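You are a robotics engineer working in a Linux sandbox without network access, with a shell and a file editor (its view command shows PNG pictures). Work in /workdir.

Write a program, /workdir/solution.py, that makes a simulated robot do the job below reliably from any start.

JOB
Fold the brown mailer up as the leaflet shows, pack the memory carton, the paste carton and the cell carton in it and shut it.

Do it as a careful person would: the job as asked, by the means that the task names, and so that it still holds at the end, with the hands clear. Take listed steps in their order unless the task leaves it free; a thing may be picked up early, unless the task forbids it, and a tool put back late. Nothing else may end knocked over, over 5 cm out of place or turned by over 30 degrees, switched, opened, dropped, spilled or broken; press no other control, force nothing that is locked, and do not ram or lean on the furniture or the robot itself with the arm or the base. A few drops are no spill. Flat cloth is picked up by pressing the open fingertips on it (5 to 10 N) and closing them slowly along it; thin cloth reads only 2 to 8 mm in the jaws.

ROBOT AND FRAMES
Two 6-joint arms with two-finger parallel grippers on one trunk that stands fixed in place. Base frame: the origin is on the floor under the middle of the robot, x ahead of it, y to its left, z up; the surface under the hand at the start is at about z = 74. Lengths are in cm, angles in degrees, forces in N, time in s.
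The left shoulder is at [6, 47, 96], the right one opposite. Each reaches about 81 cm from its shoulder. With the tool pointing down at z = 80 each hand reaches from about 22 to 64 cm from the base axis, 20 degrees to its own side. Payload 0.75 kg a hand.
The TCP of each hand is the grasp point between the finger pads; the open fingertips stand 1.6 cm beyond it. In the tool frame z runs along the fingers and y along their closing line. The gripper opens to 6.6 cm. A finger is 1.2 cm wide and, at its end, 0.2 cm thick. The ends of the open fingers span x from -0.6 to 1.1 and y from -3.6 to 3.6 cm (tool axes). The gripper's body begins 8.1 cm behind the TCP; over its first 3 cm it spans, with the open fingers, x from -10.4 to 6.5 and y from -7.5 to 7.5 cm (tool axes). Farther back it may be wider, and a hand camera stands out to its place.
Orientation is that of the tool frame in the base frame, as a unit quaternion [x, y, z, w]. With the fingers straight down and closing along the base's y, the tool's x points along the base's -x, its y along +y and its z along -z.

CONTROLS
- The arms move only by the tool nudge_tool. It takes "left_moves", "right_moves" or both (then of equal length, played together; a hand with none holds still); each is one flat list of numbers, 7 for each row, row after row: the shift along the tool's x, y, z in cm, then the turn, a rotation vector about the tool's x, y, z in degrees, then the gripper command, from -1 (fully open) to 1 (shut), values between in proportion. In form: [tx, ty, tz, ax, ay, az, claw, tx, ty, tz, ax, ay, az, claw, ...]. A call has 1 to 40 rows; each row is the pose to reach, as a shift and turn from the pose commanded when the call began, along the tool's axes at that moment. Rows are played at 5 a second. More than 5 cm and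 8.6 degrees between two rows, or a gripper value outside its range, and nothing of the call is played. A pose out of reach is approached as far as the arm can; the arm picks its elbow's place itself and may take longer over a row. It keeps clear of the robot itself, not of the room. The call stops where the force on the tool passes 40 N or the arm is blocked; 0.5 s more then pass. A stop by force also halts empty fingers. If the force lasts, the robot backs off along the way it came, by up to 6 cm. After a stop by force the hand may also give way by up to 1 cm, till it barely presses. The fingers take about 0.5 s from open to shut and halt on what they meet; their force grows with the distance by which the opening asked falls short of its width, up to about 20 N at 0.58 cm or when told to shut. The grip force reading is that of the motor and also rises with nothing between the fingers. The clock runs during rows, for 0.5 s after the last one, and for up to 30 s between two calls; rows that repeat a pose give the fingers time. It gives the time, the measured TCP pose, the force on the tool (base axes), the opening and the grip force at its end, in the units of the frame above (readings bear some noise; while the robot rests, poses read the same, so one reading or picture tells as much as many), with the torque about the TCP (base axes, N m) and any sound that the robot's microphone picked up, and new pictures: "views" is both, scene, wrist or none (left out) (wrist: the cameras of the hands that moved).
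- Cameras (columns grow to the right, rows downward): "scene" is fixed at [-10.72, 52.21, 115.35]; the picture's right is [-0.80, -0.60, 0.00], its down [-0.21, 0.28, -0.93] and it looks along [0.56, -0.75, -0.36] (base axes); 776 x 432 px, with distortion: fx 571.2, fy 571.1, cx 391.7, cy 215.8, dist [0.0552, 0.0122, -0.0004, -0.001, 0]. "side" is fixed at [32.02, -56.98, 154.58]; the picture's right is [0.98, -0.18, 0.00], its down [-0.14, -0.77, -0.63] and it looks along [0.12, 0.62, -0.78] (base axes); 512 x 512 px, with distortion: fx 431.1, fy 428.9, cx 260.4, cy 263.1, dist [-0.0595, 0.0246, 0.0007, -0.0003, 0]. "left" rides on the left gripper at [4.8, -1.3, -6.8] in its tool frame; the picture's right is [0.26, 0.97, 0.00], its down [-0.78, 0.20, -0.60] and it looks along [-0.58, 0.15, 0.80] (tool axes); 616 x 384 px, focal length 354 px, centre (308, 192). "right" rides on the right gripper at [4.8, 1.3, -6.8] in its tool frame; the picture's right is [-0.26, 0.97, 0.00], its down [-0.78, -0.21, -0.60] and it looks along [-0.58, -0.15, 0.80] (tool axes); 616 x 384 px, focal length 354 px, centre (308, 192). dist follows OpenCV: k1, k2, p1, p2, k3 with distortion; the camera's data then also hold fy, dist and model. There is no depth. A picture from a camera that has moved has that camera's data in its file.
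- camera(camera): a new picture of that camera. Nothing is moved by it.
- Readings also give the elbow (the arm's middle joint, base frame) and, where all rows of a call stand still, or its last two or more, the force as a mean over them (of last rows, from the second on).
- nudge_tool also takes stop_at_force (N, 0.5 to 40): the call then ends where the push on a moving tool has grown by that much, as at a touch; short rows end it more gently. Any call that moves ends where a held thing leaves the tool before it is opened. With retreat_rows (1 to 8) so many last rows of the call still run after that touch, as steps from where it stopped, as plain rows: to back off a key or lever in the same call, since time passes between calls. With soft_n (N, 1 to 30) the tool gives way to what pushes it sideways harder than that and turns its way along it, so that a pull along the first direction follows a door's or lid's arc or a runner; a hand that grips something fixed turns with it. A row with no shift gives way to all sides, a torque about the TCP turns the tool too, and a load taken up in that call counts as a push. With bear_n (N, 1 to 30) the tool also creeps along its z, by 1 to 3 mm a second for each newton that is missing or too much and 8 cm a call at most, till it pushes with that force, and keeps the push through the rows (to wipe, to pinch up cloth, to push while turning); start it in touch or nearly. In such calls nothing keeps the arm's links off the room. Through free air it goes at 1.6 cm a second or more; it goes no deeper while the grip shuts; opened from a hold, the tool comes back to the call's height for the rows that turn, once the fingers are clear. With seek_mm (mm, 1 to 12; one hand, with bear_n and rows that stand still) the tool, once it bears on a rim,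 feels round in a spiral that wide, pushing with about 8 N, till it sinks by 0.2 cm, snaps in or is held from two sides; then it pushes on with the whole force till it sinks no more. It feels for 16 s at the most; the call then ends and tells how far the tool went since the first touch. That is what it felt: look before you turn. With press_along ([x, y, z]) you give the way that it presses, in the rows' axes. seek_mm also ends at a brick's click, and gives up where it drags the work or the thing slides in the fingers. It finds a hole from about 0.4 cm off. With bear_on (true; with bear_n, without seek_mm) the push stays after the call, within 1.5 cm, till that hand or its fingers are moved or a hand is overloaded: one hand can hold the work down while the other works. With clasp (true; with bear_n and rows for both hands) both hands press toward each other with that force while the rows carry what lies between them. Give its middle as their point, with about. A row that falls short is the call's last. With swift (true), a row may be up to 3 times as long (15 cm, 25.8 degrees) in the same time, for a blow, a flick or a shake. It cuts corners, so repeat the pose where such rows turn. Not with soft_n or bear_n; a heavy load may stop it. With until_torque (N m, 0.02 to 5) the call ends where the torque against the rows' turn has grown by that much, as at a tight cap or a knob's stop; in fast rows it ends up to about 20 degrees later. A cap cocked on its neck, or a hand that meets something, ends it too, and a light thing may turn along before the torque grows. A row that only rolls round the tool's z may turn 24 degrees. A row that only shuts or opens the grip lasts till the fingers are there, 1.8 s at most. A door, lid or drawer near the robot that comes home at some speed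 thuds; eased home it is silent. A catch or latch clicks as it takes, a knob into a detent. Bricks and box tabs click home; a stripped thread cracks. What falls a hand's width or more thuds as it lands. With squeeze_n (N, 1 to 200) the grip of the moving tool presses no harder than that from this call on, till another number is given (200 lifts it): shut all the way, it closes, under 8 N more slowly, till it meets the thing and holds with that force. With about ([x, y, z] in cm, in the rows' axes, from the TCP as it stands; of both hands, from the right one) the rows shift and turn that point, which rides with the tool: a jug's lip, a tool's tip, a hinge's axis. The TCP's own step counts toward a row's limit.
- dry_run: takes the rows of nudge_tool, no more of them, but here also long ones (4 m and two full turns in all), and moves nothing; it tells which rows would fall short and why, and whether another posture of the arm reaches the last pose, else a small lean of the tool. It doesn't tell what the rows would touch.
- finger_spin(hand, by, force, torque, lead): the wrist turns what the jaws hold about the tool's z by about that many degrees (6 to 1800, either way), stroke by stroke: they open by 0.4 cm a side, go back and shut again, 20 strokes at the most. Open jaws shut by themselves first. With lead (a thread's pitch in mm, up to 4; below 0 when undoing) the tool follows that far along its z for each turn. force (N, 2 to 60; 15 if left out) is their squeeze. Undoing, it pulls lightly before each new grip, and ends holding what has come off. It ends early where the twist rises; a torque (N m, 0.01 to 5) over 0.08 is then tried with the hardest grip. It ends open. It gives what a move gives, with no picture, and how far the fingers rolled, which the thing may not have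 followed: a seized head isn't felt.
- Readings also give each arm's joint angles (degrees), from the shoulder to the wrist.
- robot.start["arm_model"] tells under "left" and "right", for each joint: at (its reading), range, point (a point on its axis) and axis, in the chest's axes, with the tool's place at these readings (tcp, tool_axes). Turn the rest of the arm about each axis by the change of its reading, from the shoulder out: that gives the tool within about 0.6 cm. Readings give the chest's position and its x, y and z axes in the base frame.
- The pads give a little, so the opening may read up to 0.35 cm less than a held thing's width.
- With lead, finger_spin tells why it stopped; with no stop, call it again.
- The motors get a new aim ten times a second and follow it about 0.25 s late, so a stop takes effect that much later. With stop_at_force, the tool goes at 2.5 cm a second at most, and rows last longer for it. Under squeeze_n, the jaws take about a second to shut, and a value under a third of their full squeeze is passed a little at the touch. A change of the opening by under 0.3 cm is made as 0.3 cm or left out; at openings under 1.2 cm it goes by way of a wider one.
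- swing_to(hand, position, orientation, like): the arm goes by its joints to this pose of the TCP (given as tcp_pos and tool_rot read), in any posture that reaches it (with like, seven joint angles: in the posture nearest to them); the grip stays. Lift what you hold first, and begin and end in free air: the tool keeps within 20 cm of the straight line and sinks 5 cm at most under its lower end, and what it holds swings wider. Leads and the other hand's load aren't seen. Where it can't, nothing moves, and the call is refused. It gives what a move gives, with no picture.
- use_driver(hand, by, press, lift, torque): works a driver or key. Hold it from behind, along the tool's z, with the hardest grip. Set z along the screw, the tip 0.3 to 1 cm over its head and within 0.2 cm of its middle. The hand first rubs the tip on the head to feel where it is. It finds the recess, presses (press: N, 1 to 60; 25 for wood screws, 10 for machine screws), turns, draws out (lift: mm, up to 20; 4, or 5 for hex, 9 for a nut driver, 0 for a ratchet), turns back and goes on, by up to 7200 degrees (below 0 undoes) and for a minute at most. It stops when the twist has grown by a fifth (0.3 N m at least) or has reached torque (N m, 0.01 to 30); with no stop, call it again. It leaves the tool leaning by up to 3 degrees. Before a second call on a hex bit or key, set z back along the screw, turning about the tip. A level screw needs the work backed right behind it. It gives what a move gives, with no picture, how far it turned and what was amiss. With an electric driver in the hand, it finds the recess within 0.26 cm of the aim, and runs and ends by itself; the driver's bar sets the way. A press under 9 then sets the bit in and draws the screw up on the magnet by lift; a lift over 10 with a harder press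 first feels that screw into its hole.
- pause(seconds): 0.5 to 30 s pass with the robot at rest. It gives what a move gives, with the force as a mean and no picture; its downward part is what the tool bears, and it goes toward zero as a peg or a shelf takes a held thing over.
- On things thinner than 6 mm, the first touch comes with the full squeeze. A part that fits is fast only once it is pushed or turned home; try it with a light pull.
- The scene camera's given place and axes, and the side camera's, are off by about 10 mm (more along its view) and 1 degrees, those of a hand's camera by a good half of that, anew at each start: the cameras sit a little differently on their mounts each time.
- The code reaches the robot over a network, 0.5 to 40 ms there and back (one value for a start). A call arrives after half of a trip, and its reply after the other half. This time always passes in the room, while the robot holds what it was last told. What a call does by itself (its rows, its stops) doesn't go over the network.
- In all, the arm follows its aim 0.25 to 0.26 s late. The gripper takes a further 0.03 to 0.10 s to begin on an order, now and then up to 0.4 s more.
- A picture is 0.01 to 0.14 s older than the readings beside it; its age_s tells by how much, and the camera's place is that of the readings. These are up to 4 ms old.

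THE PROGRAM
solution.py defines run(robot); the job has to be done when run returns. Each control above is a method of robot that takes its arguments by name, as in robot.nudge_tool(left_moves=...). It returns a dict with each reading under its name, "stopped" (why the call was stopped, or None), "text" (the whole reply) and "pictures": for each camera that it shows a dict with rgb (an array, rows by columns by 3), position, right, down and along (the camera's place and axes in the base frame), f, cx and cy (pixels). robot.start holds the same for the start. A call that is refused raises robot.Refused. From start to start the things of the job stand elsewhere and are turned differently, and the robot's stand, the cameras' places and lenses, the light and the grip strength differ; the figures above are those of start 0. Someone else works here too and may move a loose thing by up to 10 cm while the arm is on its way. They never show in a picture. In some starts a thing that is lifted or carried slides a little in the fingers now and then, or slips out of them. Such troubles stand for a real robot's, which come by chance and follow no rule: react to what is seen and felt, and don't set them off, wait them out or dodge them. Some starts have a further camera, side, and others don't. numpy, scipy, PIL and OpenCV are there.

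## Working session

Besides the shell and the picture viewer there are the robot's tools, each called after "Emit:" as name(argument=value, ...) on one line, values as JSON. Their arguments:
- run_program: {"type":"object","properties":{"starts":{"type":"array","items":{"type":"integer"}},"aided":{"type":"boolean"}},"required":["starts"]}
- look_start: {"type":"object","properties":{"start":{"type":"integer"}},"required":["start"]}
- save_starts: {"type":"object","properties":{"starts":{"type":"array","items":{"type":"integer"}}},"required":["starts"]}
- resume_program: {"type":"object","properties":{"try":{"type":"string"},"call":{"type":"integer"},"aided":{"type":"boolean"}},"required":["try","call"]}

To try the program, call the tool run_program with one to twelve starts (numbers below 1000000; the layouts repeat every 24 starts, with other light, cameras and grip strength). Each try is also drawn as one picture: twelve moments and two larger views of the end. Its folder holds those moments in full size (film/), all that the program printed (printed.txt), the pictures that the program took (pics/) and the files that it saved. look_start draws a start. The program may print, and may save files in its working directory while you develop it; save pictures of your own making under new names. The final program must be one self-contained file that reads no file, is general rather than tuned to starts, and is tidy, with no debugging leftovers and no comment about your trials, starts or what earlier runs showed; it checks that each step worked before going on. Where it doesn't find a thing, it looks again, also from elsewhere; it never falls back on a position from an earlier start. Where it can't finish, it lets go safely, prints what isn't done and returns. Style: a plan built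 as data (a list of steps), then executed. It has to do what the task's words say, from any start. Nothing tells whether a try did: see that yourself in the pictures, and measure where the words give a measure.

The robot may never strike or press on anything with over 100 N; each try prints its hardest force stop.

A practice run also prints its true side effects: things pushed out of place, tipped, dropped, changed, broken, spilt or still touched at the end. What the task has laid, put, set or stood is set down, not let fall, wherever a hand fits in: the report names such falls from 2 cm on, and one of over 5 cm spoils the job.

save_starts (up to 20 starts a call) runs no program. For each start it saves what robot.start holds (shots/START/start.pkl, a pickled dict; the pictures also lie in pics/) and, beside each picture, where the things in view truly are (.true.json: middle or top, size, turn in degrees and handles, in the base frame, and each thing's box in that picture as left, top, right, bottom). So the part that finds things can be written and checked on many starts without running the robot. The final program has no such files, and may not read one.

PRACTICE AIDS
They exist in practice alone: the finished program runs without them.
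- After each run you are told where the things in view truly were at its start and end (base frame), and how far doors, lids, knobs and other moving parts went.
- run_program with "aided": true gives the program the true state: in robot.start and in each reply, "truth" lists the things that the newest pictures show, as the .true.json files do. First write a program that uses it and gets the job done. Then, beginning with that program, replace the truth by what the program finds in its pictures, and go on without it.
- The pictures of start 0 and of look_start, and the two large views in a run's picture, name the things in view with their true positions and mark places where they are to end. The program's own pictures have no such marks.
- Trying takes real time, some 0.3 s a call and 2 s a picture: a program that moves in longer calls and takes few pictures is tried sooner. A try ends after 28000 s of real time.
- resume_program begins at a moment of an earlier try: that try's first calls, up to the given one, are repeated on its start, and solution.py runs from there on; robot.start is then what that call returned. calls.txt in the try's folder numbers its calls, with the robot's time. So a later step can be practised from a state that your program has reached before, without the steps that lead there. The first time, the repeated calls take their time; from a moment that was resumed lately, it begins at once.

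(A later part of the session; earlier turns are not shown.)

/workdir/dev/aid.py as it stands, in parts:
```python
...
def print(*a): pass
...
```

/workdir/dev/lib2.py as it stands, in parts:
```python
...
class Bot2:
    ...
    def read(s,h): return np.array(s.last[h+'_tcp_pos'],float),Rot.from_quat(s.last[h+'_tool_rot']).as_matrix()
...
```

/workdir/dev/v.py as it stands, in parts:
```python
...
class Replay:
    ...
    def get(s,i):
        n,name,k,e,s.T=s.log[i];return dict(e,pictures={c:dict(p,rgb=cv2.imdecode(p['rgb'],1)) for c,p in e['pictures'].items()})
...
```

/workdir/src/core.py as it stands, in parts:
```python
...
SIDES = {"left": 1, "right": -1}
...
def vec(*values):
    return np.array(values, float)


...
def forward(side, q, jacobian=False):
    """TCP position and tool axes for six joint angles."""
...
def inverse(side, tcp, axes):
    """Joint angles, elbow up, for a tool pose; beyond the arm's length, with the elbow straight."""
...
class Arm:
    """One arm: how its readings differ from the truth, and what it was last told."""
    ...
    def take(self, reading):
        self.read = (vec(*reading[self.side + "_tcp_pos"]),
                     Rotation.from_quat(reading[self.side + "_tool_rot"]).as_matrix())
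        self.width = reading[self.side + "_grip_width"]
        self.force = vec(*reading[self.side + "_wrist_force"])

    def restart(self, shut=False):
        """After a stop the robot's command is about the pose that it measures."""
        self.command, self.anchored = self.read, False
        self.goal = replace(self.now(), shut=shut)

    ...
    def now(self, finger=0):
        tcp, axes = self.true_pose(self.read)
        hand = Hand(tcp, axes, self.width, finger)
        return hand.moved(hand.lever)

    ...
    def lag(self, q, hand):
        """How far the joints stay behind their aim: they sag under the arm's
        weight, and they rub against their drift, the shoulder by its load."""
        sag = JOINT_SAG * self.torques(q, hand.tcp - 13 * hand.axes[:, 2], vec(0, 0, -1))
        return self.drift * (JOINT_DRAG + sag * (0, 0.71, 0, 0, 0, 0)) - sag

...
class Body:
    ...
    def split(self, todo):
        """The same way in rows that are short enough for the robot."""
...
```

```bash
cd /workdir; export OMP_NUM_THREADS=1; for s in 170 171 172 174 180 186 187 189; do echo == $s; a=$(grep 'shut the lid' runs/074_start$s/log.txt | head -1 | sed 's/#\([0-9]*\).*/\1/'); python3 dev/d.py 074_start$s $a $((a+45)) | grep -v '^#[0-9]* M[^|]*$' | cut -c1-260; done
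```

```text
== 170
#589 M40.9,-10.2,2 LIW=96 LWT=83 LOW=90 LFE=90 LBE=90 BW=90 FW=90 ROW=90 RBE=89 RFE=90 L=2 RWT=83 RIW=96 Rw=90 T=57 Lw=94 |r11 w4.0 [1.4,0.2,23.2] [5.4,0.2,23.2] F[-13,-12,-4] 
#590 M40.9,-10.2,2 L=18 T=118 |r15 w4.2 [-1.1,-0.1,12.7] [3.2,-0.1,12.8] F[11,9,5] 
#594 M40.9,-10.2,2 L=21 T=121 |r4 w3.8 [-1.0,-0.0,12.6] [2.8,-0.1,12.7] F[7,5,-1] 
#598 M40.9,-10.2,2 L=69 T=114 |r10 w3.7 [-4.2,0.1,6.5] [-1.2,0.1,8.8] F[0,1,6] 
#602 M40.9,-10.2,2 L=80 T=98 |r8 w6.6 [-8.2,-0.1,7.8] [-1.6,-0.1,7.7] F[10,9,-2] 
#606 M40.8,-10.2,1 |l10 w5.8 [-3.5,12.6,17.5] [2.3,12.6,17.6] F[8,-8,-3] 
#610 M40.8,-10.2,1 |l21 w6.6 [-1.8,23.3,17.0] [-6.0,18.9,19.4] F[7,-7,-3] 
#614 M40.5,-10.4,1 L=92 T=88 |r9 w6.5 [-8.4,0.0,5.6] [-2.0,-0.0,6.3] F[-3,0,23] 
#619 M40.6,-10.3,2 |r7 w6.6 [-7.5,0.1,14.6] [-1.0,-0.0,15.6] F[1,2,-5] 
#623 M40.6,-10.3,2 |r14 w6.6 [-2.0,-17.5,15.6] [4.4,-16.1,16.4] F[9,2,-2] 
#625 M40.6,-10.3,2 |r13 w6.6 [-6.9,-18.5,19.2] [-2.9,-23.1,16.7] F[9,2,-3] 
== 171
#722 M41.2,-9.8,-1 RBE=89 ROW=90 RWT=83 BW=90 RIW=96 Rw=94 RFE=89 L=2 FW=90 LBE=90 LOW=90 Lw=93 LWT=83 LIW=96 T=57 LFE=90 |r11 w4.0 [1.4,0.2,23.1] [5.4,0.2,23.0] F[-14,-14,-6] 
#723 M41.2,-9.8,-1 L=16 T=120 |r12 w4.4 [-1.0,-0.1,12.7] [3.4,-0.1,12.7] F[11,12,4] 
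#727 M41.1,-9.9,-2 L=20 T=124 |r4 w3.7 [-0.8,-0.1,12.5] [2.8,-0.0,12.5] F[-6,-7,1] stopped in row 4 (right hand): the held thing left the tool;
#731 M41.1,-9.9,-2 L=18 |l1 w5.7 [-3.9,8.8,6.3] [1.8,8.7,6.5] F[-3,4,12] |r1 w3.7 [-0.7,-0.1,12.7] [3.0,-0.1,12.8] F[11,10,-1] 
#735 M41.1,-9.9,-2 L=59 T=123 |r10 w3.7 [-3.6,0.2,7.5] [-0.7,0.2,9.8] F[-1,1,7] 
#739 M40.8,-10.1,-4 L=66 T=105 |r8 w6.6 [-7.2,0.2,9.0] [-0.6,0.5,9.0] F[10,10,0] 
#743 M40.7,-10.1,-4 |l10 w5.8 [-3.5,12.7,18.4] [2.3,13.0,18.6] F[10,-7,-3] 
#748 M40.6,-10.1,-4 |l20 w6.6 [-3.3,23.1,16.9] [-7.1,18.4,19.3] F[9,-7,-2] 
#752 M40.4,-10.3,-4 L=92 T=88 |r9 w6.6 [-7.7,0.2,5.6] [-1.2,0.5,6.3] F[0,3,8] 
#757 M40.4,-10.3,-4 |r7 w6.6 [-6.9,0.3,15.6] [-0.4,0.7,16.6] F[0,1,-6] 
#762 M40.4,-10.3,-4 |r14 w6.6 [-0.4,-17.2,15.6] [5.9,-15.4,16.5] F[11,4,-3] 
#764 M40.4,-10.3,-4 |r13 w6.6 [-4.4,-18.8,19.3] [0.1,-22.9,16.8] F[9,3,-2] 
== 172
#612 M41.6,-9.0,4 FW=90 LIW=95 ROW=90 RFE=90 BW=89 RWT=80 LWT=84 RBE=90 LFE=90 LOW=90 RIW=99 Rw=93 L=7 LBE=89 Lw=100 T=56 |r11 w4.0 [0.3,0.3,22.8] [4.3,0.3,22.8] F[-14,-13,-5] 
#613 M41.6,-9.0,4 L=24 T=115 |r12 w4.1 [-1.5,0.3,12.5] [2.7,0.3,12.5] F[12,14,3] 
#617 M41.6,-9.0,4 |r4 w4.1 [-1.5,0.3,12.4] [2.5,0.3,12.4] F[13,14,0] 
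#621 M41.6,-9.0,4 BW=91 L=67 |r10 w3.6 [-4.1,0.3,6.8] [-1.3,0.2,9.0] F[2,4,4] 
#625 M41.6,-9.0,4 L=76 T=101 |r8 w6.6 [-8.0,0.1,8.1] [-1.4,0.2,8.0] F[12,10,-1] 
#629 M41.5,-9.0,4 |l10 w5.8 [-3.5,12.8,17.4] [2.3,12.8,17.4] F[8,-9,-4] 
#633 M41.5,-9.0,4 |l21 w6.6 [-1.0,22.6,16.8] [-5.5,18.4,19.2] F[9,-9,-2] 
#637 M41.1,-9.2,4 L=92 T=88 |r9 w6.5 [-8.2,0.4,5.5] [-1.7,0.2,6.2] F[-6,-3,19] 
#642 M41.2,-9.2,4 |r7 w6.6 [-7.5,0.3,14.9] [-0.9,0.3,15.8] F[0,0,-6] 
#646 M41.2,-9.2,4 |r13 w6.6 [-1.2,-17.3,15.8] [5.1,-15.8,16.7] F[11,2,-3] 
#648 M41.2,-9.2,4 |r13 w6.6 [-7.5,-18.7,19.4] [-3.6,-23.4,16.9] F[10,2,-3] 
== 174
#612 M42.2,-9.7,-1 FW=90 RFE=90 ROW=90 BW=90 RWT=80 LFE=90 RBE=90 LOW=90 RIW=99 LBE=90 LWT=82 LIW=97 Rw=96 Lw=95 T=57 |r12 w3.9 [1.8,0.2,23.1] [5.7,0.2,23.1] F[-14,-13,-6] 
#613 M42.2,-9.7,-1 BW=91 L=17 T=122 |r15 w4.2 [-0.9,-0.1,12.4] [3.3,-0.1,12.5] F[12,13,3] 
#617 M42.1,-9.8,-2 L=20 T=125 |r4 w3.6 [-0.7,-0.1,12.3] [3.0,-0.0,12.4] F[10,9,1] 
#621 M42.1,-9.8,-2 L=29 |r10 w3.6 [-1.6,-0.0,11.3] [2.0,-0.0,11.9] F[-3,-4,-1] stopped in row 3 (right hand): the held thing left the tool;
#625 M41.9,-9.9,-3 L=60 |l8 w5.8 [-3.7,8.8,6.5] [2.0,8.8,6.7] F[1,2,13] |r8 w3.6 [-3.4,0.2,7.4] [-0.5,0.2,9.6] F[-1,0,7] 
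#629 M41.5,-10.1,-6 L=65 T=106 |r8 w6.6 [-7.1,0.0,9.0] [-0.6,0.5,9.0] F[10,10,0] 
#633 M41.4,-10.1,-6 |l10 w5.8 [-3.7,12.7,18.6] [2.1,13.1,18.7] F[10,-7,-4] 
#638 M41.3,-10.0,-6 |l20 w6.6 [-4.6,23.1,16.9] [-8.3,18.2,19.3] F[10,-7,-2] 
#642 M41.2,-10.1,-6 L=90 T=89 |r9 w6.6 [-7.7,-0.3,5.6] [-1.2,0.1,6.3] F[-1,1,6] 
#647 M41.2,-10.2,-6 |r7 w6.6 [-6.6,0.3,15.6] [-0.1,0.8,16.6] F[1,2,-7] 
#652 M41.2,-10.2,-6 |r14 w6.6 [0.3,-17.2,15.5] [6.5,-15.3,16.4] F[10,3,-2] 
#654 M41.2,-10.2,-6 |r13 w6.6 [-4.3,-18.8,19.4] [0.4,-22.8,16.9] F[8,3,-2] 
== 180
#578 M40.6,-10.7,1 FW=90 LIW=98 LFE=90 RFE=89 LWT=81 LOW=90 ROW=90 BW=90 RWT=82 LBE=90 RBE=89 RIW=97 Rw=93 Lw=96 T=57 |r11 w4.0 [1.8,0.1,23.2] [5.7,0.1,23.2] F[-14,-13,-6] 
#579 M40.6,-10.7,1 L=16 T=120 |r15 w4.2 [-0.9,-0.0,12.5] [3.3,-0.1,12.6] F[13,11,5] 
#583 M40.6,-10.7,1 L=19 T=124 |r4 w3.6 [-0.8,-0.0,12.4] [2.9,-0.1,12.4] F[13,11,2] 
#587 M40.6,-10.7,1 L=55 T=119 |r10 w3.6 [-3.6,0.0,8.3] [-0.4,-0.0,10.0] F[-2,-3,1] stopped in row 8 (right hand): the held thing left the tool;
#591 M40.6,-10.7,1 L=61 T=121 |l3 w5.8 [-3.7,8.6,6.7] [2.1,8.4,6.9] F[7,-5,12] |r3 w3.6 [-3.6,0.2,7.3] [-0.8,0.1,9.4] F[0,-3,6] 
#595 M40.2,-10.9,-1 L=65 T=106 |r8 w6.6 [-7.3,0.4,9.0] [-0.7,0.6,9.0] F[10,9,0] 
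#599 M40.1,-10.9,-2 |l10 w5.8 [-3.4,12.5,18.4] [2.3,12.9,18.5] F[10,-8,-2] 
#604 M40.0,-10.9,-2 |l21 w6.6 [-2.5,23.8,17.0] [-6.5,19.3,19.4] F[9,-8,-3] 
#608 M39.8,-11.0,-2 L=90 T=90 |r9 w6.6 [-7.9,0.1,5.6] [-1.3,0.4,6.3] F[2,3,6] 
#613 M39.8,-11.1,-2 |r7 w6.6 [-6.9,0.4,15.6] [-0.4,0.7,16.5] F[0,2,-6] 
#618 M39.8,-11.1,-2 |r14 w6.6 [-0.3,-17.2,15.6] [6.0,-15.5,16.5] F[11,4,-2] 
#620 M39.8,-11.1,-2 |r13 w6.6 [-4.8,-17.9,19.3] [-0.4,-22.2,16.8] F[10,3,-2] 
== 186
#572 M41.6,-10.7,2 BW=90 ROW=90 RBE=89 FW=90 LFE=90 RWT=83 RFE=90 LBE=90 LOW=90 Rw=95 LWT=83 LIW=96 Lw=93 RIW=97 T=58 |r12 w4.0 [1.5,0.3,23.1] [5.5,0.3,23.1] F[-13,-11,-5] 
#573 M41.6,-10.7,2 L=15 T=121 |r15 w4.3 [-0.9,-0.0,12.6] [3.3,-0.0,12.7] F[12,10,4] 
#577 M41.6,-10.7,2 L=20 T=124 |r4 w3.7 [-0.9,-0.1,12.5] [2.8,-0.1,12.5] F[13,11,2] 
#581 M41.6,-10.7,2 L=68 T=120 |r10 w3.7 [-4.0,0.1,6.5] [-1.1,-0.0,8.7] F[0,2,6] 
#585 M41.5,-10.7,1 L=78 T=100 |r8 w6.6 [-8.0,-0.1,7.9] [-1.4,0.0,7.7] F[11,9,-1] 
#589 M41.5,-10.7,1 |l10 w5.8 [-3.7,12.6,17.3] [2.1,12.7,17.3] F[8,-7,-4] 
#593 M41.5,-10.7,1 |l21 w6.6 [-2.5,23.7,16.9] [-6.8,19.3,19.3] F[5,-6,-3] 
#597 M41.3,-10.9,1 L=92 T=88 |r9 w6.5 [-8.3,0.1,5.5] [-1.8,0.0,6.2] F[-2,-1,22] 
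#602 M41.4,-10.8,1 |r7 w6.6 [-7.7,0.1,14.5] [-1.1,0.2,15.4] F[0,1,-5] 
#606 M41.4,-10.8,1 |r14 w6.6 [-1.7,-17.6,15.6] [4.7,-16.1,16.5] F[11,3,-2] 
#608 M41.4,-10.8,1 |r13 w6.6 [-7.1,-18.1,19.2] [-3.0,-22.7,16.8] F[9,2,-3] 
== 187
#623 M41.8,-9.8,1 RBE=89 RWT=84 ROW=90 RIW=95 Rw=95 BW=90 RFE=89 FW=90 T=58 LBE=90 Lw=94 LOW=90 LFE=90 LWT=83 LIW=97 |r12 w4.0 [1.7,0.1,23.3] [5.7,0.1,23.3] F[-14,-13,-6] 
#624 M41.8,-9.8,1 BW=91 L=16 T=121 |r15 w4.2 [-1.0,-0.1,12.6] [3.2,-0.1,12.6] F[11,10,4] 
#628 M41.8,-9.8,1 L=20 T=124 |r4 w3.7 [-1.0,-0.2,12.4] [2.7,-0.2,12.5] F[10,9,0] 
#632 M41.8,-9.8,1 L=68 T=118 |r10 w3.6 [-4.1,0.0,6.5] [-1.2,-0.1,8.7] F[0,0,6] 
#636 M41.8,-9.8,1 L=77 T=100 |r8 w6.6 [-8.2,0.0,8.0] [-1.6,0.0,7.8] F[11,9,-1] 
#640 M41.7,-9.8,1 |l10 w5.8 [-3.2,12.7,17.3] [2.6,12.6,17.3] F[8,-9,-4] 
#644 M41.7,-9.8,1 |l21 w6.6 [-1.8,23.2,16.8] [-6.0,18.8,19.2] F[8,-7,-2] 
#648 M41.4,-10.0,1 L=92 T=88 |r9 w6.5 [-8.4,0.1,5.4] [-1.9,-0.0,6.1] F[-2,0,20] 
#653 M41.6,-9.9,1 |r7 w6.6 [-7.7,0.1,14.6] [-1.2,0.1,15.5] F[2,1,-6] 
#657 M41.6,-9.9,1 |r14 w6.6 [-2.1,-17.6,15.7] [4.3,-16.1,16.5] F[10,3,-1] 
#659 M41.6,-9.9,1 |r13 w6.6 [-6.6,-18.4,19.3] [-2.5,-23.0,16.8] F[9,2,-3] 
== 189
#600 M41.7,-10.1,2 ROW=90 RWT=81 RBE=90 RIW=98 RFE=90 BW=89 FW=90 Rw=89 LBE=90 LOW=90 LFE=90 LWT=84 Lw=96 LIW=96 T=58 |r12 w4.1 [1.3,0.2,23.0] [5.4,0.3,23.0] F[-15,-13,-6] 
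#601 M41.7,-10.1,2 BW=91 L=16 T=118 |r15 w4.3 [-1.1,-0.0,12.6] [3.2,0.0,12.7] F[13,12,4] 
#605 M41.5,-10.2,2 L=19 T=125 |r4 w3.6 [-0.7,-0.1,12.4] [2.9,-0.1,12.5] F[-5,-5,-1] stopped in row 4 (right hand): the held thing left the tool;
#609 M41.5,-10.3,1 L=17 T=123 |l1 w5.8 [-4.0,8.9,6.5] [1.8,8.7,6.7] F[3,-2,12] |r1 w3.7 [-0.6,0.1,12.7] [3.0,0.1,12.7] F[14,11,-1] 
#613 M41.5,-10.3,1 L=56 |r10 w3.7 [-3.4,0.3,7.6] [-0.6,0.3,9.9] F[1,0,6] 
#617 M41.2,-10.4,-1 L=65 T=105 |r8 w6.6 [-7.1,0.2,8.9] [-0.5,0.6,8.9] F[10,10,0] 
#621 M41.1,-10.5,-1 |l10 w5.8 [-3.9,12.9,18.5] [1.9,13.2,18.6] F[8,-7,-4] 
#626 M41.0,-10.4,-1 |l21 w6.6 [-2.4,23.4,16.8] [-6.6,18.9,19.3] F[8,-6,-3] 
#630 M40.8,-10.8,-1 L=91 T=89 |r9 w6.6 [-7.7,0.2,5.4] [-1.1,0.6,6.1] F[2,3,7] 
#635 M40.8,-10.8,-1 |r7 w6.6 [-6.8,0.4,15.5] [-0.3,0.8,16.5] F[0,0,-6] 
#640 M40.8,-10.8,-1 |r13 w6.6 [-0.0,-17.2,15.7] [6.3,-15.3,16.6] F[12,2,-2] 
#642 M40.8,-10.8,-1 |r13 w6.6 [-5.8,-18.1,19.2] [-1.5,-22.5,16.7] F[10,2,-1] 
```

```bash
cd /workdir; export OMP_NUM_THREADS=1; cat dev/v.py | head -40; cat dev/rec.py; cat > /tmp/stops.py <<'E'
exec(open('/workdir/dev/d.py').read().split("if __name__")[0])
import glob,os
np.set_printoptions(precision=2,suppress=True,linewidth=200)
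for d in sorted(glob.glob('/workdir/runs/07[124]_*')):
    run=os.path.basename(d)
    try: R=Replay(run)
    except Exception as e: continue
    L=[e for e in R.log if e[1]!='camera']
    for i,(n,name,k,e,T) in enumerate(L):
        if name=='nudge_tool' and e.get('stopped'):
            for h in SIDES:
                # next swing_to for that hand without another stop between
                for j in range(i+1,len(L)):
                    if L[j][3].get('stopped'): break
                    if L[j][1]=='swing_to' and L[j][2]['hand']==h:
                        before=vec(*L[j-1][3][h+'_tcp_pos']);after=vec(*L[j][3][h+'_tcp_pos'])
                        A=Arm(h,R.get(0));A.take(e);A.restart();A.drift[:]=0
                        q=inverse(h,*A.read);c=forward(h,q+A.lag(q,A.now()))[0]-A.read[0]
                        pb=vec(*L[i-1][3][h+'_tcp_pos'])
                        print(run,n,h[0],'mv' if h+'_moves' in k else '--',e['stopped'][8:62].ljust(54),'off',before-after,'sag',c,'F',vec(*e[h+'_wrist_force']).round())
                        break
E
python3 /tmp/stops.py
```

```text
# offline vision harness
import pickle,json,glob,sys,time,os
for f in('core','model','sight','bench','layout','fold','pack','plan'):
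    if os.path.exists(f'/workdir/src/{f}.py'): exec(compile(open(f'/workdir/src/{f}.py').read(),f,'exec'))
np.set_printoptions(precision=2,suppress=True,linewidth=200)
class Rb:
    def __init__(s,d): s.start=d
def shot(s):
    d=pickle.load(open(f'/workdir/shots/{s}/start.pkl','rb'));T={}
    for f in glob.glob(f'/workdir/shots/{s}/pics/*.true.json'):
        for t in json.load(open(f))['things']: T[t['name']]=t
    return d,T
class Replay:
    "gives back the recorded replies in order"
    class Refused(Exception): pass
    def __init__(s,run): s.log=pickle.load(open(glob.glob(f'/workdir/runs/{run}/rec.pkl')[0],'rb'));s.i=0;s.start=s.get(0)
    def get(s,i):
        n,name,k,e,s.T=s.log[i];return dict(e,pictures={c:dict(p,rgb=cv2.imdecode(p['rgb'],1)) for c,p in e['pictures'].items()})
    def __getattr__(s,name):
        if name.startswith('__'): raise AttributeError(name)
        def call(**k):
            s.i+=1;assert s.log[s.i][1]==name,(s.i,name,s.log[s.i][1]);return s.get(s.i)
        return call
def true_place(T,n='brown mailer'): t=T[n];return vec(*t['centre'][:2],t['yaw']+90*(n=='brown mailer'))
def overlay(*S,scale=1):
    v=S[0].view;im=v.picture['rgb'][:,:,::-1].copy();k=np.isnan(S[0].light);im[k]=im[k]*.7+(40,0,40)
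    im=cv2.resize(im,None,fx=scale,fy=scale,interpolation=cv2.INTER_CUBIC if scale>1 else cv2.INTER_AREA)
    for s in S:
        vt=s.votes()
        for p,k,o,st in zip(s.pixels,vt,s.outer,s.strength):
            if np.abs(p).max()<3000: cv2.circle(im,tuple(((p+.5)*scale).astype(int)),1 if scale<=1 else 2,(255,0,0) if np.isnan(st) else ((0,255,0) if o else (0,255,255)) if k>0 else (0,0,255),-1)
    return im
def tile(ims,n,out='/tmp/m.png'):
    H=max(i.shape[0] for i in ims);W=max(i.shape[1] for i in ims);ims=[cv2.copyMakeBorder(i,0,H-i.shape[0],0,W-i.shape[1],0) for i in ims]
    while len(ims)%n: ims.append(np.zeros_like(ims[0]))
    cv2.imwrite(out,np.vstack([np.hstack(ims[i:i+n]) for i in range(0,len(ims),n)]))

# ---- dev recorder
import pickle,time,sys,os
np.set_printoptions(precision=2,suppress=True,linewidth=200)
class Rec:
    def __init__(s,robot):
        s.robot=robot;s.Refused=robot.Refused;s.start=robot.start;s.log=[];s.T={};s.n=0;s.keep('start',{},robot.start)
    def keep(s,name,k,r):
        for t in r.get('truth',[]): s.T[t['name'].replace('brown mailer ','')]=t
        e={a:b for a,b in r.items() if a not in('pictures','arm_model')}
        e['pictures']={c:dict(p,rgb=cv2.imencode('.png',p['rgb'])[1]) for c,p in r.get('pictures',{}).items()}
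        s.log.append((s.n,name,k,e,dict(s.T)));s.last=r
    def __getattr__(s,name):
        if name.startswith('__'): raise AttributeError(name)
        def call(**k):
            r=getattr(s.robot,name)(**k);s.n+=1;s.keep(name,k,r);return r
        return call
    def save(s): pickle.dump(s.log,open('rec.pkl','wb'))
071_start144 111 l mv in row 4 (right hand): the force on the tool passed it off [ 0.23 -0.53  0.58] sag [ 0.39 -0.55  1.5 ] F [-7.  9.  3.]
071_start144 111 r mv in row 4 (right hand): the force on the tool passed it off [-0.14  0.   -0.17] sag [0.35 0.16 0.47] F [1. 1. 2.]
071_start144 128 l mv in row 5 (right hand): the force on the tool passed it off [ 0.24 -0.55  0.6 ] sag [ 0.4  -0.53  1.45] F [-6.  8.  2.]
071_start144 128 r mv in row 5 (right hand): the force on the tool passed it off [-0.09  0.03 -0.08] sag [0.38 0.18 0.54] F [0. 0. 2.]
071_start144 224 l -- in row 6 (right hand): the force on the tool passed it off [ 0.05 -0.12  0.19] sag [ 0.38 -0.55  1.65] F [-2.  5.  3.]
071_start144 224 r mv in row 6 (right hand): the force on the tool passed it off [0.09 0.   0.1 ] sag [0.23 0.19 0.37] F [-0.  2.  1.]
071_start144 246 l -- in row 6 (right hand): the force on the tool passed it off [ 0.08 -0.15  0.13] sag [ 0.39 -0.56  1.67] F [-4.  4.  3.]
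071_start144 246 r mv in row 6 (right hand): the force on the tool passed it off [0.25 0.19 0.13] sag [0.23 0.18 0.37] F [-2. -1.  7.]
071_start144 268 l -- in row 6 (right hand): the force on the tool passed it off [ 0.16 -0.27  0.27] sag [ 0.39 -0.56  1.68] F [-3.  4.  3.]
071_start144 268 r mv in row 6 (right hand): the force on the tool passed it off [0.06 0.31 0.12] sag [0.23 0.18 0.37] F [-2. -1.  6.]
071_start147 245 l -- in row 6 (right hand): the force on the tool passed it off [ 0.2  -0.22  0.25] sag [ 0.38 -0.54  1.63] F [-2.  3.  3.]
071_start147 245 r mv in row 6 (right hand): the force on the tool passed it off [0.04 0.12 0.08] sag [0.24 0.19 0.39] F [-0.  1. -1.]
071_start147 265 l -- in row 5 (right hand): the force on the tool passed it off [ 0.19 -0.19  0.2 ] sag [ 0.39 -0.54  1.64] F [-3.  2.  3.]
071_start147 265 r mv in row 5 (right hand): the force on the tool passed it off [0.12 0.28 0.1 ] sag [0.24 0.19 0.39] F [ 0.  0. -2.]
071_start147 285 l -- in row 5 (right hand): the force on the tool passed it off [ 0.18 -0.15  0.16] sag [ 0.38 -0.54  1.64] F [-2.  3.  2.]
071_start147 285 r mv in row 5 (right hand): the force on the tool passed it off [0.24 0.26 0.23] sag [0.24 0.18 0.38] F [-1. -1.  3.]
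071_start149 129 l -- in row 1 (right hand): the force on the tool passed it off [ 0.01 -0.01  0.06] sag [ 0.17 -0.05  0.61] F [ 3. -1.  1.]
071_start149 129 r mv in row 1 (right hand): the force on the tool passed it off [0.07 0.19 0.13] sag [0.47 0.57 2.1 ] F [ 8.  8. -1.]
071_start149 257 l -- in row 8 (right hand): the force on the tool passed it off [ 0.2  -0.31  0.41] sag [ 0.42 -0.56  1.73] F [-2.  3.  3.]
071_start149 257 r mv in row 8 (right hand): the force on the tool passed it off [-0.06  0.13 -0.09] sag [0.59 0.22 1.22] F [-1.  1.  0.]
071_start149 279 l -- in row 8 (right hand): the force on the tool passed it off [ 0.06 -0.2   0.23] sag [ 0.42 -0.56  1.74] F [-2.  4.  4.]
071_start149 279 r mv in row 8 (right hand): the force on the tool passed it off [-0.08  0.12 -0.31] sag [0.59 0.22 1.22] F [2. 1. 0.]
071_start149 301 l -- in row 8 (right hand): the force on the tool passed it off [ 0.12 -0.31  0.36] sag [ 0.42 -0.56  1.74] F [-2.  5.  3.]
071_start149 301 r mv in row 8 (right hand): the force on the tool passed it off [-0.23  0.13 -0.49] sag [0.59 0.22 1.22] F [-8. -2.  2.]
071_start151 79 l -- in row 4 (right hand): the force on the tool passed it off [ 0.01 -0.02  0.21] sag [ 0.2  -0.21  1.11] F [ 1. -1. -0.]
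071_start151 79 r mv in row 4 (right hand): the force on the tool passed it off [ 0.13 -0.62 -0.1 ] sag [0.44 0.1  0.6 ] F [2. 2. 2.]
071_start151 94 l -- in row 4 (right hand): the force on the tool passed it off [ 0.   -0.04  0.24] sag [ 0.2  -0.21  1.12] F [ 3. -2.  1.]
071_start151 94 r mv in row 4 (right hand): the force on the tool passed it off [-0.03 -0.01 -0.07] sag [0.44 0.11 0.62] F [1. 0. 2.]
071_start151 109 l -- in row 4 (right hand): the force on the tool passed it off [ 0.04 -0.07  0.25] sag [ 0.19 -0.21  1.12] F [ 3. -2.  1.]
071_start151 109 r mv in row 4 (right hand): the force on the tool passed it off [-0.14 -0.04 -0.18] sag [0.45 0.12 0.63] F [ 0. -0.  2.]
071_start151 124 l -- in row 4 (right hand): the force on the tool passed it off [ 0.02 -0.02  0.18] sag [ 0.2  -0.21  1.12] F [ 2. -3.  2.]
071_start151 124 r mv in row 4 (right hand): the force on the tool passed it off [ 0.08 -0.46 -0.13] sag [0.45 0.13 0.64] F [ 4.  2. -0.]
071_start151 203 l -- in row 2 (right hand): the force on the tool passed it off [ 0.01 -0.03  0.24] sag [ 0.19 -0.21  1.11] F [ 2. -2.  2.]
071_start151 203 r mv in row 2 (right hand): the force on the tool passed it off [ 0.1  0.  -0.1] sag [0.25 0.35 0.59] F [ 0.  1. 10.]
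071_start151 236 l -- in row 7 (right hand): the force on the tool passed it off [ 0.16 -0.27  0.32] sag [ 0.35 -0.59  1.73] F [-3.  4.  4.]
071_start151 236 r mv in row 7 (right hand): the force on the tool passed it off [0.05 0.35 0.26] sag [0.19 0.13 0.27] F [0. 1. 5.]
071_start151 258 l -- in row 6 (right hand): the force on the tool passed it off [ 0.14 -0.34  0.27] sag [ 0.35 -0.58  1.74] F [-1. -1.  2.]
071_start151 258 r mv in row 6 (right hand): the force on the tool passed it off [0.17 0.15 0.09] sag [0.19 0.13 0.27] F [0. 1. 3.]
071_start151 280 l -- in row 7 (right hand): the force on the tool passed it off [-0.11 -0.15  0.01] sag [ 0.36 -0.58  1.75] F [-0.  0.  2.]
071_start151 280 r mv in row 7 (right hand): the force on the tool passed it off [0.05 0.61 0.23] sag [0.19 0.13 0.28] F [1. 1. 4.]
071_start154 47 l mv in row 2 (left hand): the force on the tool passed its off [ 0.13 -0.12 -0.08] sag [ 0.59 -0.34  1.61] F [-7.  3.  3.]
071_start154 47 r -- in row 2 (left hand): the force on the tool passed its off [0.   0.   0.07] sag [0.15 0.05 0.6 ] F [ 1. -0.  2.]
071_start154 215 l -- in row 1 (right hand): the force on the tool passed it off [ 0.05 -0.08  0.34] sag [ 0.19 -0.21  1.09] F [-2.  0. -0.]
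071_start154 215 r mv in row 1 (right hand): the force on the tool passed it off [ 0.12 -0.14 -0.27] sag [0.31 0.37 0.82] F [ 2.  1. -2.]
071_start154 245 l -- in row 7 (right hand): the force on the tool passed it off [ 0.31 -0.22  0.39] sag [ 0.42 -0.55  1.72] F [ 1. -1.  2.]
071_start154 245 r mv in row 7 (right hand): the force on the tool passed it off [0.09 0.24 0.17] sag [0.3  0.19 0.49] F [-1.  1.  3.]
071_start154 265 l -- in row 6 (right hand): the force on the tool passed it off [ 0.13 -0.11  0.13] sag [ 0.42 -0.54  1.72] F [ 0. -1. -0.]
071_start154 265 r mv in row 6 (right hand): the force on the tool passed it off [0.19 0.18 0.13] sag [0.3  0.19 0.49] F [1. 1. 3.]
071_start154 285 l -- in row 6 (right hand): the force on the tool passed it off [ 0.2  -0.19  0.35] sag [ 0.42 -0.55  1.72] F [ 2. -2.  0.]
071_start154 285 r mv in row 6 (right hand): the force on the tool passed it off [0.07 0.18 0.1 ] sag [0.29 0.19 0.49] F [1. 1. 4.]
071_start155 79 l -- in row 8 (right hand): the force on the tool passed it off [-0.08 -0.04  0.03] sag [ 0.21 -0.21  1.11] F [-1.  1.  0.]
071_start155 79 r mv in row 8 (right hand): the force on the tool passed it off [ 0.01 -0.09 -0.05] sag [0.51 0.17 0.86] F [2. 1. 1.]
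071_start155 188 l -- in row 6 (right hand): the force on the tool passed it off [ 0.29 -0.4   0.5 ] sag [ 0.42 -0.54  1.72] F [0. 0. 3.]
071_start155 188 r mv in row 6 (right hand): the force on the tool passed it off [-0.17  0.27  0.02] sag [0.26 0.19 0.41] F [-2. -2.  4.]
071_start155 210 l -- in row 6 (right hand): the force on the tool passed it off [ 0.26 -0.22  0.3 ] sag [ 0.42 -0.54  1.72] F [-0.  1.  2.]
071_start155 210 r mv in row 6 (right hand): the force on the tool passed it off [0.08 0.15 0.14] sag [0.27 0.19 0.41] F [-1. -1.  3.]
071_start155 232 l -- in row 6 (right hand): the force on the tool passed it off [ 0.16 -0.23  0.24] sag [ 0.42 -0.54  1.73] F [-1.  1.  3.]
071_start155 232 r mv in row 6 (right hand): the force on the tool passed it off [0.22 0.25 0.27] sag [0.26 0.19 0.41] F [-1.  0.  4.]
071_start157 80 l -- in row 3 (right hand): the force on the tool passed it off [-0.01 -0.01  0.19] sag [ 0.2  -0.22  1.1 ] F [-2.  2. -1.]
071_start157 80 r mv in row 3 (right hand): the force on the tool passed it off [-0.05 -0.02 -0.03] sag [0.41 0.09 0.54] F [2. 1. 3.]
071_start157 95 l -- in row 6 (right hand): the force on the tool passed it off [0.   0.   0.21] sag [ 0.2  -0.22  1.12] F [-3.  2. -1.]
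071_start157 95 r mv in row 6 (right hand): the force on the tool passed it off [-0.15 -0.05 -0.29] sag [0.43 0.13 0.62] F [3. 0. 2.]
071_start157 111 l mv in row 9 (right hand): the force on the tool passed it off [ 0.2  -0.51  0.64] sag [ 0.4  -0.59  1.92] F [-8. 10.  6.]
071_start157 111 r mv in row 9 (right hand): the force on the tool passed it off [ 0.02 -0.27 -0.02] sag [0.4  0.04 0.49] F [3. 0. 0.]
071_start157 220 l -- in row 6 (right hand): the force on the tool passed it off [ 0.19 -0.18  0.28] sag [ 0.42 -0.56  1.76] F [-1.  2.  2.]
071_start157 220 r mv in row 6 (right hand): the force on the tool passed it off [-0.04  0.09  0.04] sag [0.3  0.18 0.46] F [-1. -2.  6.]
071_start157 242 l -- in row 6 (right hand): the force on the tool passed it off [ 0.2  -0.34  0.44] sag [ 0.42 -0.56  1.76] F [-0.  1.  2.]
071_start157 242 r mv in row 6 (right hand): the force on the tool passed it off [0.08 0.18 0.15] sag [0.3  0.17 0.45] F [-2. -2.  6.]
071_start157 264 l -- in row 6 (right hand): the force on the tool passed it off [ 0.09 -0.24  0.2 ] sag [ 0.42 -0.56  1.77] F [-2.  2.  3.]
071_start157 264 r mv in row 6 (right hand): the force on the tool passed it off [0.27 0.14 0.25] sag [0.3  0.17 0.45] F [-2. -1.  6.]
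071_start159 64 l -- in row 2 (right hand): the force on the tool passed it off [-0.02 -0.03  0.1 ] sag [ 0.16 -0.04  0.6 ] F [ 0. -1. -0.]
071_start159 64 r mv in row 2 (right hand): the force on the tool passed it off [0.22 0.09 0.15] sag [ 0.66 -0.05  1.3 ] F [ 3. -0.  1.]
071_start159 164 l -- in row 4 (right hand): the force on the tool passed it off [-0.01 -0.05  0.26] sag [ 0.2  -0.22  1.1 ] F [-4.  3. -2.]
071_start159 164 r mv in row 4 (right hand): the force on the tool passed it off [-0.11  0.03 -0.16] sag [0.47 0.08 0.69] F [4. 0. 1.]
071_start159 179 l -- in row 4 (right hand): the force on the tool passed it off [ 0.01 -0.05  0.22] sag [ 0.2  -0.22  1.1 ] F [-4.  3. -2.]
071_start159 179 r mv in row 4 (right hand): the force on the tool passed it off [-0.01 -0.11 -0.11] sag [0.48 0.08 0.71] F [ 2. -0.  2.]
071_start159 194 l -- in row 4 (right hand): the force on the tool passed it off [ 0.01 -0.02  0.24] sag [ 0.2  -0.22  1.1 ] F [-4.  3. -2.]
071_start159 194 r mv in row 4 (right hand): the force on the tool passed it off [-0.02 -0.08 -0.14] sag [0.48 0.09 0.72] F [2. 0. 3.]
071_start159 209 l -- in row 4 (right hand): the force on the tool passed it off [ 0.03 -0.03  0.27] sag [ 0.2  -0.22  1.1 ] F [-3.  4. -2.]
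071_start159 209 r mv in row 4 (right hand): the force on the tool passed it off [-0.05  0.05 -0.13] sag [0.48 0.1  0.73] F [0. 0. 2.]
071_start159 224 l -- in row 4 (right hand): the force on the tool passed it off [ 0.   -0.04  0.22] sag [ 0.21 -0.22  1.09] F [-4.  3. -1.]
071_start159 224 r mv in row 4 (right hand): the force on the tool passed it off [ 0.05  0.07 -0.03] sag [0.48 0.1  0.74] F [3. 0. 2.]
071_start159 239 l -- in row 7 (right hand): the force on the tool passed it off [ 0.   -0.04  0.24] sag [ 0.2  -0.22  1.1 ] F [-4.  4. -2.]
071_start159 239 r mv in row 7 (right hand): the force on the tool passed it off [ 0.01  0.04 -0.02] sag [0.49 0.15 0.79] F [3. 0. 1.]
071_start159 254 l -- in row 3 (right hand): the force on the tool passed it off [ 0.02 -0.03  0.21] sag [ 0.2  -0.22  1.1 ] F [-4.  2. -1.]
071_start159 254 r mv in row 3 (right hand): the force on the tool passed it off [ 0.03  0.   -0.02] sag [0.49 0.15 0.79] F [0. 0. 3.]
071_start159 269 l -- in row 5 (right hand): the force on the tool passed it off [ 0.04 -0.05  0.26] sag [ 0.2  -0.22  1.1 ] F [-4.  4. -2.]
071_start159 269 r mv in row 5 (right hand): the force on the tool passed it off [ 0.05  0.02 -0.04] sag [0.49 0.16 0.82] F [ 3.  1. -0.]
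071_start161 164 l -- in row 6 (right hand): the force on the tool passed it off [ 0.07 -0.14  0.15] sag [ 0.42 -0.56  1.76] F [ 0. -1.  1.]
071_start161 164 r mv in row 6 (right hand): the force on the tool passed it off [0.11 0.08 0.1 ] sag [0.29 0.18 0.44] F [-1. -1.  3.]
071_start161 184 l -- in row 6 (right hand): the force on the tool passed it off [ 0.18 -0.13  0.17] sag [ 0.42 -0.56  1.76] F [ 2. -2.  2.]
071_start161 184 r mv in row 6 (right hand): the force on the tool passed it off [0.07 0.29 0.16] sag [0.29 0.18 0.44] F [-2. -1.  4.]
071_start161 204 l -- in row 6 (right hand): the force on the tool passed it off [ 0.18 -0.18  0.27] sag [ 0.42 -0.56  1.77] F [ 0. -0.  1.]
071_start161 204 r mv in row 6 (right hand): the force on the tool passed it off [0.24 0.13 0.06] sag [0.29 0.18 0.44] F [2. 1. 1.]
071_start164 52 l mv in row 2 (left hand): the force on the tool passed its off [ 0.11 -0.15 -0.11] sag [ 0.57 -0.43  1.72] F [ 5. -3. -1.]
071_start164 52 r -- in row 2 (left hand): the force on the tool passed its off [0.01 0.   0.1 ] sag [0.16 0.05 0.64] F [1. 1. 0.]
071_start164 81 l mv in row 5 (right hand): the force on the tool passed it off [-0.12 -0.11  0.04] sag [ 0.39 -0.45  1.17] F [ 6. -6. -4.]
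071_start164 81 r mv in row 5 (right hand): the force on the tool passed it off [-0.01  0.09  0.  ] sag [0.38 0.25 0.64] F [3. 0. 0.]
071_start164 98 l mv in row 4 (right hand): the force on the tool passed it off [ 0.12 -0.24  0.18] sag [ 0.41 -0.45  1.21] F [ 4. -3. -1.]
071_start164 98 r mv in row 4 (right hand): the force on the tool passed it off [ 0.04 -0.01 -0.1 ] sag [0.4  0.25 0.67] F [4. 2. 0.]
071_start164 115 l mv in row 6 (right hand): the force on the tool passed it off [ 0.27 -0.21  0.17] sag [ 0.45 -0.48  1.36] F [ 3. -2.  1.]
071_start164 115 r mv in row 6 (right hand): the force on the tool passed it off [ 0.21 -0.06 -0.02] sag [0.43 0.24 0.74] F [3. 2. 2.]
071_start164 132 l mv in row 4 (right hand): the force on the tool passed it off [ 0.08 -0.19  0.09] sag [ 0.46 -0.49  1.41] F [ 1. -1.  1.]
071_start164 132 r mv in row 4 (right hand): the force on the tool passed it off [0.08 0.14 0.08] sag [0.45 0.23 0.77] F [ 3.  2. -0.]
071_start164 149 l mv in row 6 (right hand): the force on the tool passed it off [ 0.19 -0.35  0.35] sag [ 0.46 -0.49  1.44] F [ 2. -1.  0.]
071_start164 149 r mv in row 6 (right hand): the force on the tool passed it off [0.1  0.02 0.07] sag [0.47 0.23 0.83] F [5. 0. 1.]
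071_start164 232 l -- in row 6 (right hand): the force on the tool passed it off [ 0.18 -0.3   0.35] sag [ 0.42 -0.56  1.71] F [-2.  2.  3.]
071_start164 232 r mv in row 6 (right hand): the force on the tool passed it off [0.22 0.15 0.1 ] sag [0.28 0.19 0.42] F [-2. -4.  8.]
071_start164 254 l -- in row 5 (right hand): the force on the tool passed it off [ 0.02 -0.12  0.14] sag [ 0.42 -0.56  1.71] F [-0.  0.  3.]
071_start164 254 r mv in row 5 (right hand): the force on the tool passed it off [0.1  0.29 0.2 ] sag [0.28 0.19 0.42] F [-1. -2.  6.]
071_start164 276 l -- in row 6 (right hand): the force on the tool passed it off [ 0.06 -0.29  0.26] sag [ 0.42 -0.56  1.71] F [-1.  3.  3.]
071_start164 276 r mv in row 6 (right hand): the force on the tool passed it off [0.19 0.29 0.1 ] sag [0.28 0.19 0.42] F [-1. -2.  6.]
071_start166 107 l mv in row 15 (right hand): the force on the tool passed i off [ 0.35 -0.31  0.44] sag [ 0.44 -0.5   1.42] F [-6.  6.  2.]
071_start166 107 r mv in row 15 (right hand): the force on the tool passed i off [0.25 0.14 0.06] sag [0.5  0.21 0.89] F [0. 0. 2.]
071_start166 220 l -- in row 6 (right hand): the force on the tool passed it off [ 0.1  -0.18  0.18] sag [ 0.42 -0.55  1.74] F [-0.  1.  2.]
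071_start166 220 r mv in row 6 (right hand): the force on the tool passed it off [0.01 0.11 0.05] sag [0.29 0.18 0.47] F [0. 2. 4.]
071_start166 240 l -- in row 6 (right hand): the force on the tool passed it off [ 0.12 -0.29  0.23] sag [ 0.42 -0.55  1.75] F [0. 0. 2.]
071_start166 240 r mv in row 6 (right hand): the force on the tool passed it off [0.11 0.19 0.13] sag [0.3  0.18 0.47] F [1. 2. 4.]
071_start166 260 l -- in row 7 (right hand): the force on the tool passed it off [ 0.26 -0.13  0.21] sag [ 0.43 -0.55  1.74] F [1. 0. 0.]
071_start166 260 r mv in row 7 (right hand): the force on the tool passed it off [0.21 0.13 0.15] sag [0.3  0.18 0.48] F [1. 1. 3.]
071_start167 211 l -- in row 6 (right hand): the force on the tool passed it off [ 0.25 -0.34  0.46] sag [ 0.35 -0.57  1.59] F [-2.  2.  5.]
071_start167 211 r mv in row 6 (right hand): the force on the tool passed it off [0.13 0.05 0.14] sag [0.2  0.18 0.32] F [-3. -6. 11.]
071_start167 235 l -- in row 6 (right hand): the force on the tool passed it off [ 0.11 -0.24  0.23] sag [ 0.35 -0.57  1.59] F [-2.  3.  4.]
071_start167 235 r mv in row 6 (right hand): the force on the tool passed it off [0.2  0.06 0.32] sag [0.2  0.18 0.32] F [-1. -0.  5.]
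071_start167 259 l -- in row 7 (right hand): the force on the tool passed it off [ 0.07 -0.19  0.18] sag [ 0.35 -0.57  1.6 ] F [-2.  4.  4.]
071_start167 259 r mv in row 7 (right hand): the force on the tool passed it off [ 2.04  4.11 -9.34] sag [0.2  0.18 0.33] F [-1.  0.  5.]
072_start154 565 l -- in row 4 (right hand): the held thing left the tool; t off [ 0.18 -0.11  0.11] sag [ 0.37 -0.39  1.47] F [-3.  3. -0.]
072_start154 565 r mv in row 4 (right hand): the held thing left the tool; t off [ 0.07  0.01 -0.02] sag [0.25 0.25 1.33] F [2. 2. 3.]
072_start157 573 l -- in row 3 (right hand): the held thing left the tool; t off [ 0.1  -0.19  0.2 ] sag [ 0.37 -0.4   1.5 ] F [-1.  0.  2.]
072_start157 573 r mv in row 3 (right hand): the held thing left the tool; t off [-0.01 -0.02 -0.03] sag [0.27 0.29 1.29] F [ 0. -1.  1.]
072_start161 542 l -- in row 1 (right hand): the held thing left the tool; t off [ 0.22 -0.27  0.35] sag [ 0.37 -0.41  1.5 ] F [-4.  3. -0.]
072_start161 542 r mv in row 1 (right hand): the held thing left the tool; t off [0.13 0.07 0.15] sag [0.26 0.27 1.31] F [-4. -4. -1.]
072_start164 624 l -- in row 4 (right hand): the held thing left the tool; t off [ 0.14 -0.22  0.28] sag [ 0.37 -0.41  1.49] F [-0. -0.  0.]
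072_start164 624 r mv in row 4 (right hand): the held thing left the tool; t off [0.01 0.1  0.  ] sag [0.25 0.27 1.33] F [-6. -7. -0.]
074_start171 185 l mv in row 8 (right hand): the force on the tool passed it off [ 0.25 -0.23  0.31] sag [ 0.42 -0.5   1.43] F [-7.  7.  4.]
074_start171 185 r mv in row 8 (right hand): the force on the tool passed it off [0.01 0.04 0.  ] sag [0.42 0.21 0.68] F [ 4.  2. -1.]
074_start171 727 l -- in row 4 (right hand): the held thing left the tool; t off [ 0.25 -0.11  0.11] sag [ 0.37 -0.39  1.5 ] F [-4.  2.  1.]
074_start171 727 r mv in row 4 (right hand): the held thing left the tool; t off [ 0.   -0.05 -0.04] sag [0.25 0.26 1.33] F [-6. -7.  1.]
074_start172 175 l -- in row 8 (right hand): the force on the tool passed it off [ 0.2  -0.15  0.24] sag [ 0.44 -0.56  1.74] F [0. 0. 2.]
074_start172 175 r mv in row 8 (right hand): the force on the tool passed it off [0.02 0.06 0.06] sag [0.29 0.23 0.49] F [-1.  1.  3.]
074_start172 222 l -- in row 4 (right hand): the held thing left the tool; t off [ 0.28 -0.14  0.22] sag [ 0.53 -0.43  1.41] F [ 3. -1.  1.]
074_start172 222 r mv in row 4 (right hand): the held thing left the tool; t off [0.11 0.32 0.07] sag [0.37 0.21 0.77] F [ 0. -1. -1.]
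074_start174 621 l -- in row 3 (right hand): the held thing left the tool; t off [ 0.05 -0.07  0.08] sag [ 0.38 -0.42  1.53] F [-1.  0.  1.]
074_start174 621 r mv in row 3 (right hand): the held thing left the tool; t off [0.12 0.06 0.05] sag [0.28 0.29 1.31] F [-3. -4. -1.]
074_start180 587 l -- in row 8 (right hand): the held thing left the tool; t off [ 0.19 -0.31  0.42] sag [ 0.36 -0.4   1.52] F [ 3. -1.  1.]
074_start180 587 r mv in row 8 (right hand): the held thing left the tool; t off [-0.07 -0.03 -0.12] sag [0.26 0.36 1.1 ] F [-2. -3.  1.]
074_start189 605 l -- in row 4 (right hand): the held thing left the tool; t off [ 0.   -0.1   0.01] sag [ 0.37 -0.4   1.51] F [-2.  3.  1.]
074_start189 605 r mv in row 4 (right hand): the held thing left the tool; t off [-0.01  0.   -0.05] sag [0.26 0.26 1.34] F [-5. -5. -1.]
```

```bash
cd /workdir; export OMP_NUM_THREADS=1; cat > /tmp/s2.py <<'E'
exec(open('/workdir/dev/d.py').read().split("if __name__")[0])
for run,a,b in (('074_start171',715,765),('074_start170',582,626)):
  R=Replay(run)
  for n,name,k,e,T in R.log:
    if a<=n<=b and name!='camera':
        print(n,name,{x:(np.round(v[-7:],2).tolist() if 'moves' in x else np.round(v,2).tolist() if x=='position' else v) for x,v in k.items() if x not in('like','orientation')},'L',e['left_tcp_pos'],'R',e['right_tcp_pos'],(e['stopped'] or '')[:200])
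E
python3 /tmp/s2.py
```

```text
715 nudge_tool {'right_moves': [16.36, 2.42, 6.69, -56.76, -32.15, 1.77, -1.0]} L [41.04, 0.51, 82.01] R [41.54, -27.42, 91.53] 
717 nudge_tool {'right_moves': [1.28, 5.18, -4.37, -1.14, 3.94, 64.33, -1.0]} L [41.04, 0.54, 82.01] R [36.93, -31.67, 93.46] 
722 nudge_tool {'right_moves': [-20.28, 12.02, 4.65, 14.83, 23.29, -47.72, -0.22]} L [41.02, 0.54, 82.0] R [44.53, -9.58, 98.76] 
723 nudge_tool {'right_moves': [0.02, 2.75, 10.28, 0.61, -0.16, -0.41, -0.3]} L [41.02, 0.55, 82.0] R [42.34, -9.8, 88.4] 
727 nudge_tool {'squeeze_n': 11, 'right_moves': [-0.15, 0.29, -0.19, -0.13, -0.51, 0.12, -0.09]} L [40.99, 0.57, 82.01] R [42.07, -9.89, 88.23] stopped in row 4 (right hand): the held thing left the tool; the commanded pose is now the measured one
731 nudge_tool {'squeeze_n': 11, 'left_moves': [-1.34, 0.91, 1.27, -1.39, -1.75, 2.12, -0.76], 'right_moves': [-0.36, 0.17, -1.26, 0.74, -1.08, -0.31, -0.09]} L [40.98, 0.52, 82.03] R [42.23, -9.93, 88.47] 
735 nudge_tool {'right_moves': [-0.0, 4.43, 6.09, 36.74, -0.28, 0.48, -0.09]} L [41.01, 0.52, 82.0] R [38.02, -9.22, 84.24] 
739 nudge_tool {'squeeze_n': 200, 'right_moves': [-0.08, 0.3, -2.27, -38.54, -6.49, 1.57, -1.0]} L [41.0, 0.49, 82.0] R [36.89, -9.62, 84.65] 
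743 nudge_tool {'squeeze_n': 200, 'left_moves': [5.95, -1.03, -13.94, 2.32, 6.0, -2.89, -0.76]} L [41.46, 4.48, 94.08] R [36.77, -9.6, 84.62] 
747 swing_to {'hand': 'left', 'position': [41.38, 4.52, 94.86]} L [41.21, 4.59, 93.97] R [36.74, -9.59, 84.62] 
748 nudge_tool {'left_moves': [-4.97, 3.84, -5.48, -15.77, -5.39, 127.62, -1.0]} L [37.43, 11.77, 94.06] R [36.61, -9.6, 84.61] 
752 nudge_tool {'right_moves': [1.64, 0.69, 4.11, 5.64, 2.17, 0.68, -1.0]} L [37.41, 11.8, 94.08] R [35.74, -9.67, 81.61] 
756 pause {'seconds': 5} L [37.36, 11.87, 94.13] R [35.74, -9.68, 81.61] 
757 nudge_tool {'right_moves': [-2.08, -2.55, -11.96, 4.25, -3.36, -1.4, -1.0]} L [37.35, 11.88, 94.15] R [36.48, -9.66, 91.81] 
761 swing_to {'hand': 'right', 'position': [36.68, -9.43, 92.82]} L [37.34, 11.88, 94.16] R [36.48, -9.61, 91.85] 
762 nudge_tool {'right_moves': [17.86, -5.43, -1.39, -5.71, -22.4, -12.39, -1.0]} L [37.32, 11.88, 94.2] R [41.68, -27.46, 91.49] 
764 nudge_tool {'right_moves': [1.59, 5.44, -3.7, -2.02, 4.59, 65.12, -1.0]} L [37.32, 11.89, 94.24] R [36.87, -31.7, 93.46] 
582 nudge_tool {'right_moves': [15.03, 1.39, 6.9, -53.45, -36.54, 1.87, -1.0]} L [40.25, -0.03, 81.98] R [42.34, -28.06, 91.95] 
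584 nudge_tool {'right_moves': [0.51, 5.86, -4.28, -0.21, 3.46, 66.18, -1.0]} L [40.24, -0.03, 81.98] R [36.94, -32.0, 93.94] 
589 nudge_tool {'right_moves': [-19.86, 11.55, 5.9, 11.59, 25.65, -51.38, -0.21]} L [40.23, -0.04, 81.96] R [44.03, -10.08, 99.04] 
590 nudge_tool {'right_moves': [0.33, 2.6, 10.5, 0.65, 0.18, 0.7, -0.3]} L [40.23, -0.04, 81.96] R [41.69, -10.37, 88.58] 
594 nudge_tool {'squeeze_n': 11, 'right_moves': [-0.19, 0.28, -0.17, -0.1, -0.56, 0.15, -0.09]} L [40.22, -0.05, 81.96] R [41.56, -10.36, 88.46] 
598 nudge_tool {'right_moves': [0.84, 3.99, 6.55, 37.05, 2.87, 1.34, -0.09]} L [40.22, -0.04, 81.95] R [37.3, -10.8, 82.95] 
602 nudge_tool {'squeeze_n': 200, 'right_moves': [-0.76, 0.19, -2.64, -38.4, -9.25, 1.15, -1.0]} L [40.21, -0.05, 81.95] R [35.95, -10.78, 83.63] 
606 nudge_tool {'squeeze_n': 200, 'left_moves': [5.83, -0.59, -13.86, 2.04, 5.64, -2.81, -0.76]} L [40.28, 4.09, 92.94] R [35.8, -10.76, 83.6] 
610 nudge_tool {'left_moves': [-5.31, 2.84, -5.68, -16.69, -4.56, 129.38, -1.0]} L [37.05, 11.73, 93.97] R [35.71, -10.74, 83.64] 
614 nudge_tool {'right_moves': [1.9, 0.64, 4.11, 5.63, 2.76, 0.82, -1.0]} L [37.03, 11.75, 93.99] R [35.05, -10.9, 81.7] 
618 pause {'seconds': 5} L [37.01, 11.78, 94.01] R [35.05, -10.89, 81.7] 
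619 nudge_tool {'right_moves': [-2.37, -2.15, -11.91, 4.03, -3.62, -1.78, -1.0]} L [37.01, 11.8, 94.03] R [35.94, -10.84, 90.87] 
623 nudge_tool {'right_moves': [17.65, -5.74, -2.38, -2.93, -23.2, -12.51, -1.0]} L [36.99, 11.82, 94.05] R [42.48, -27.91, 91.96] 
625 nudge_tool {'right_moves': [0.8, 6.21, -3.61, -1.03, 4.01, 67.23, -1.0]} L [36.97, 11.82, 94.1] R [36.9, -32.08, 93.87] 
```

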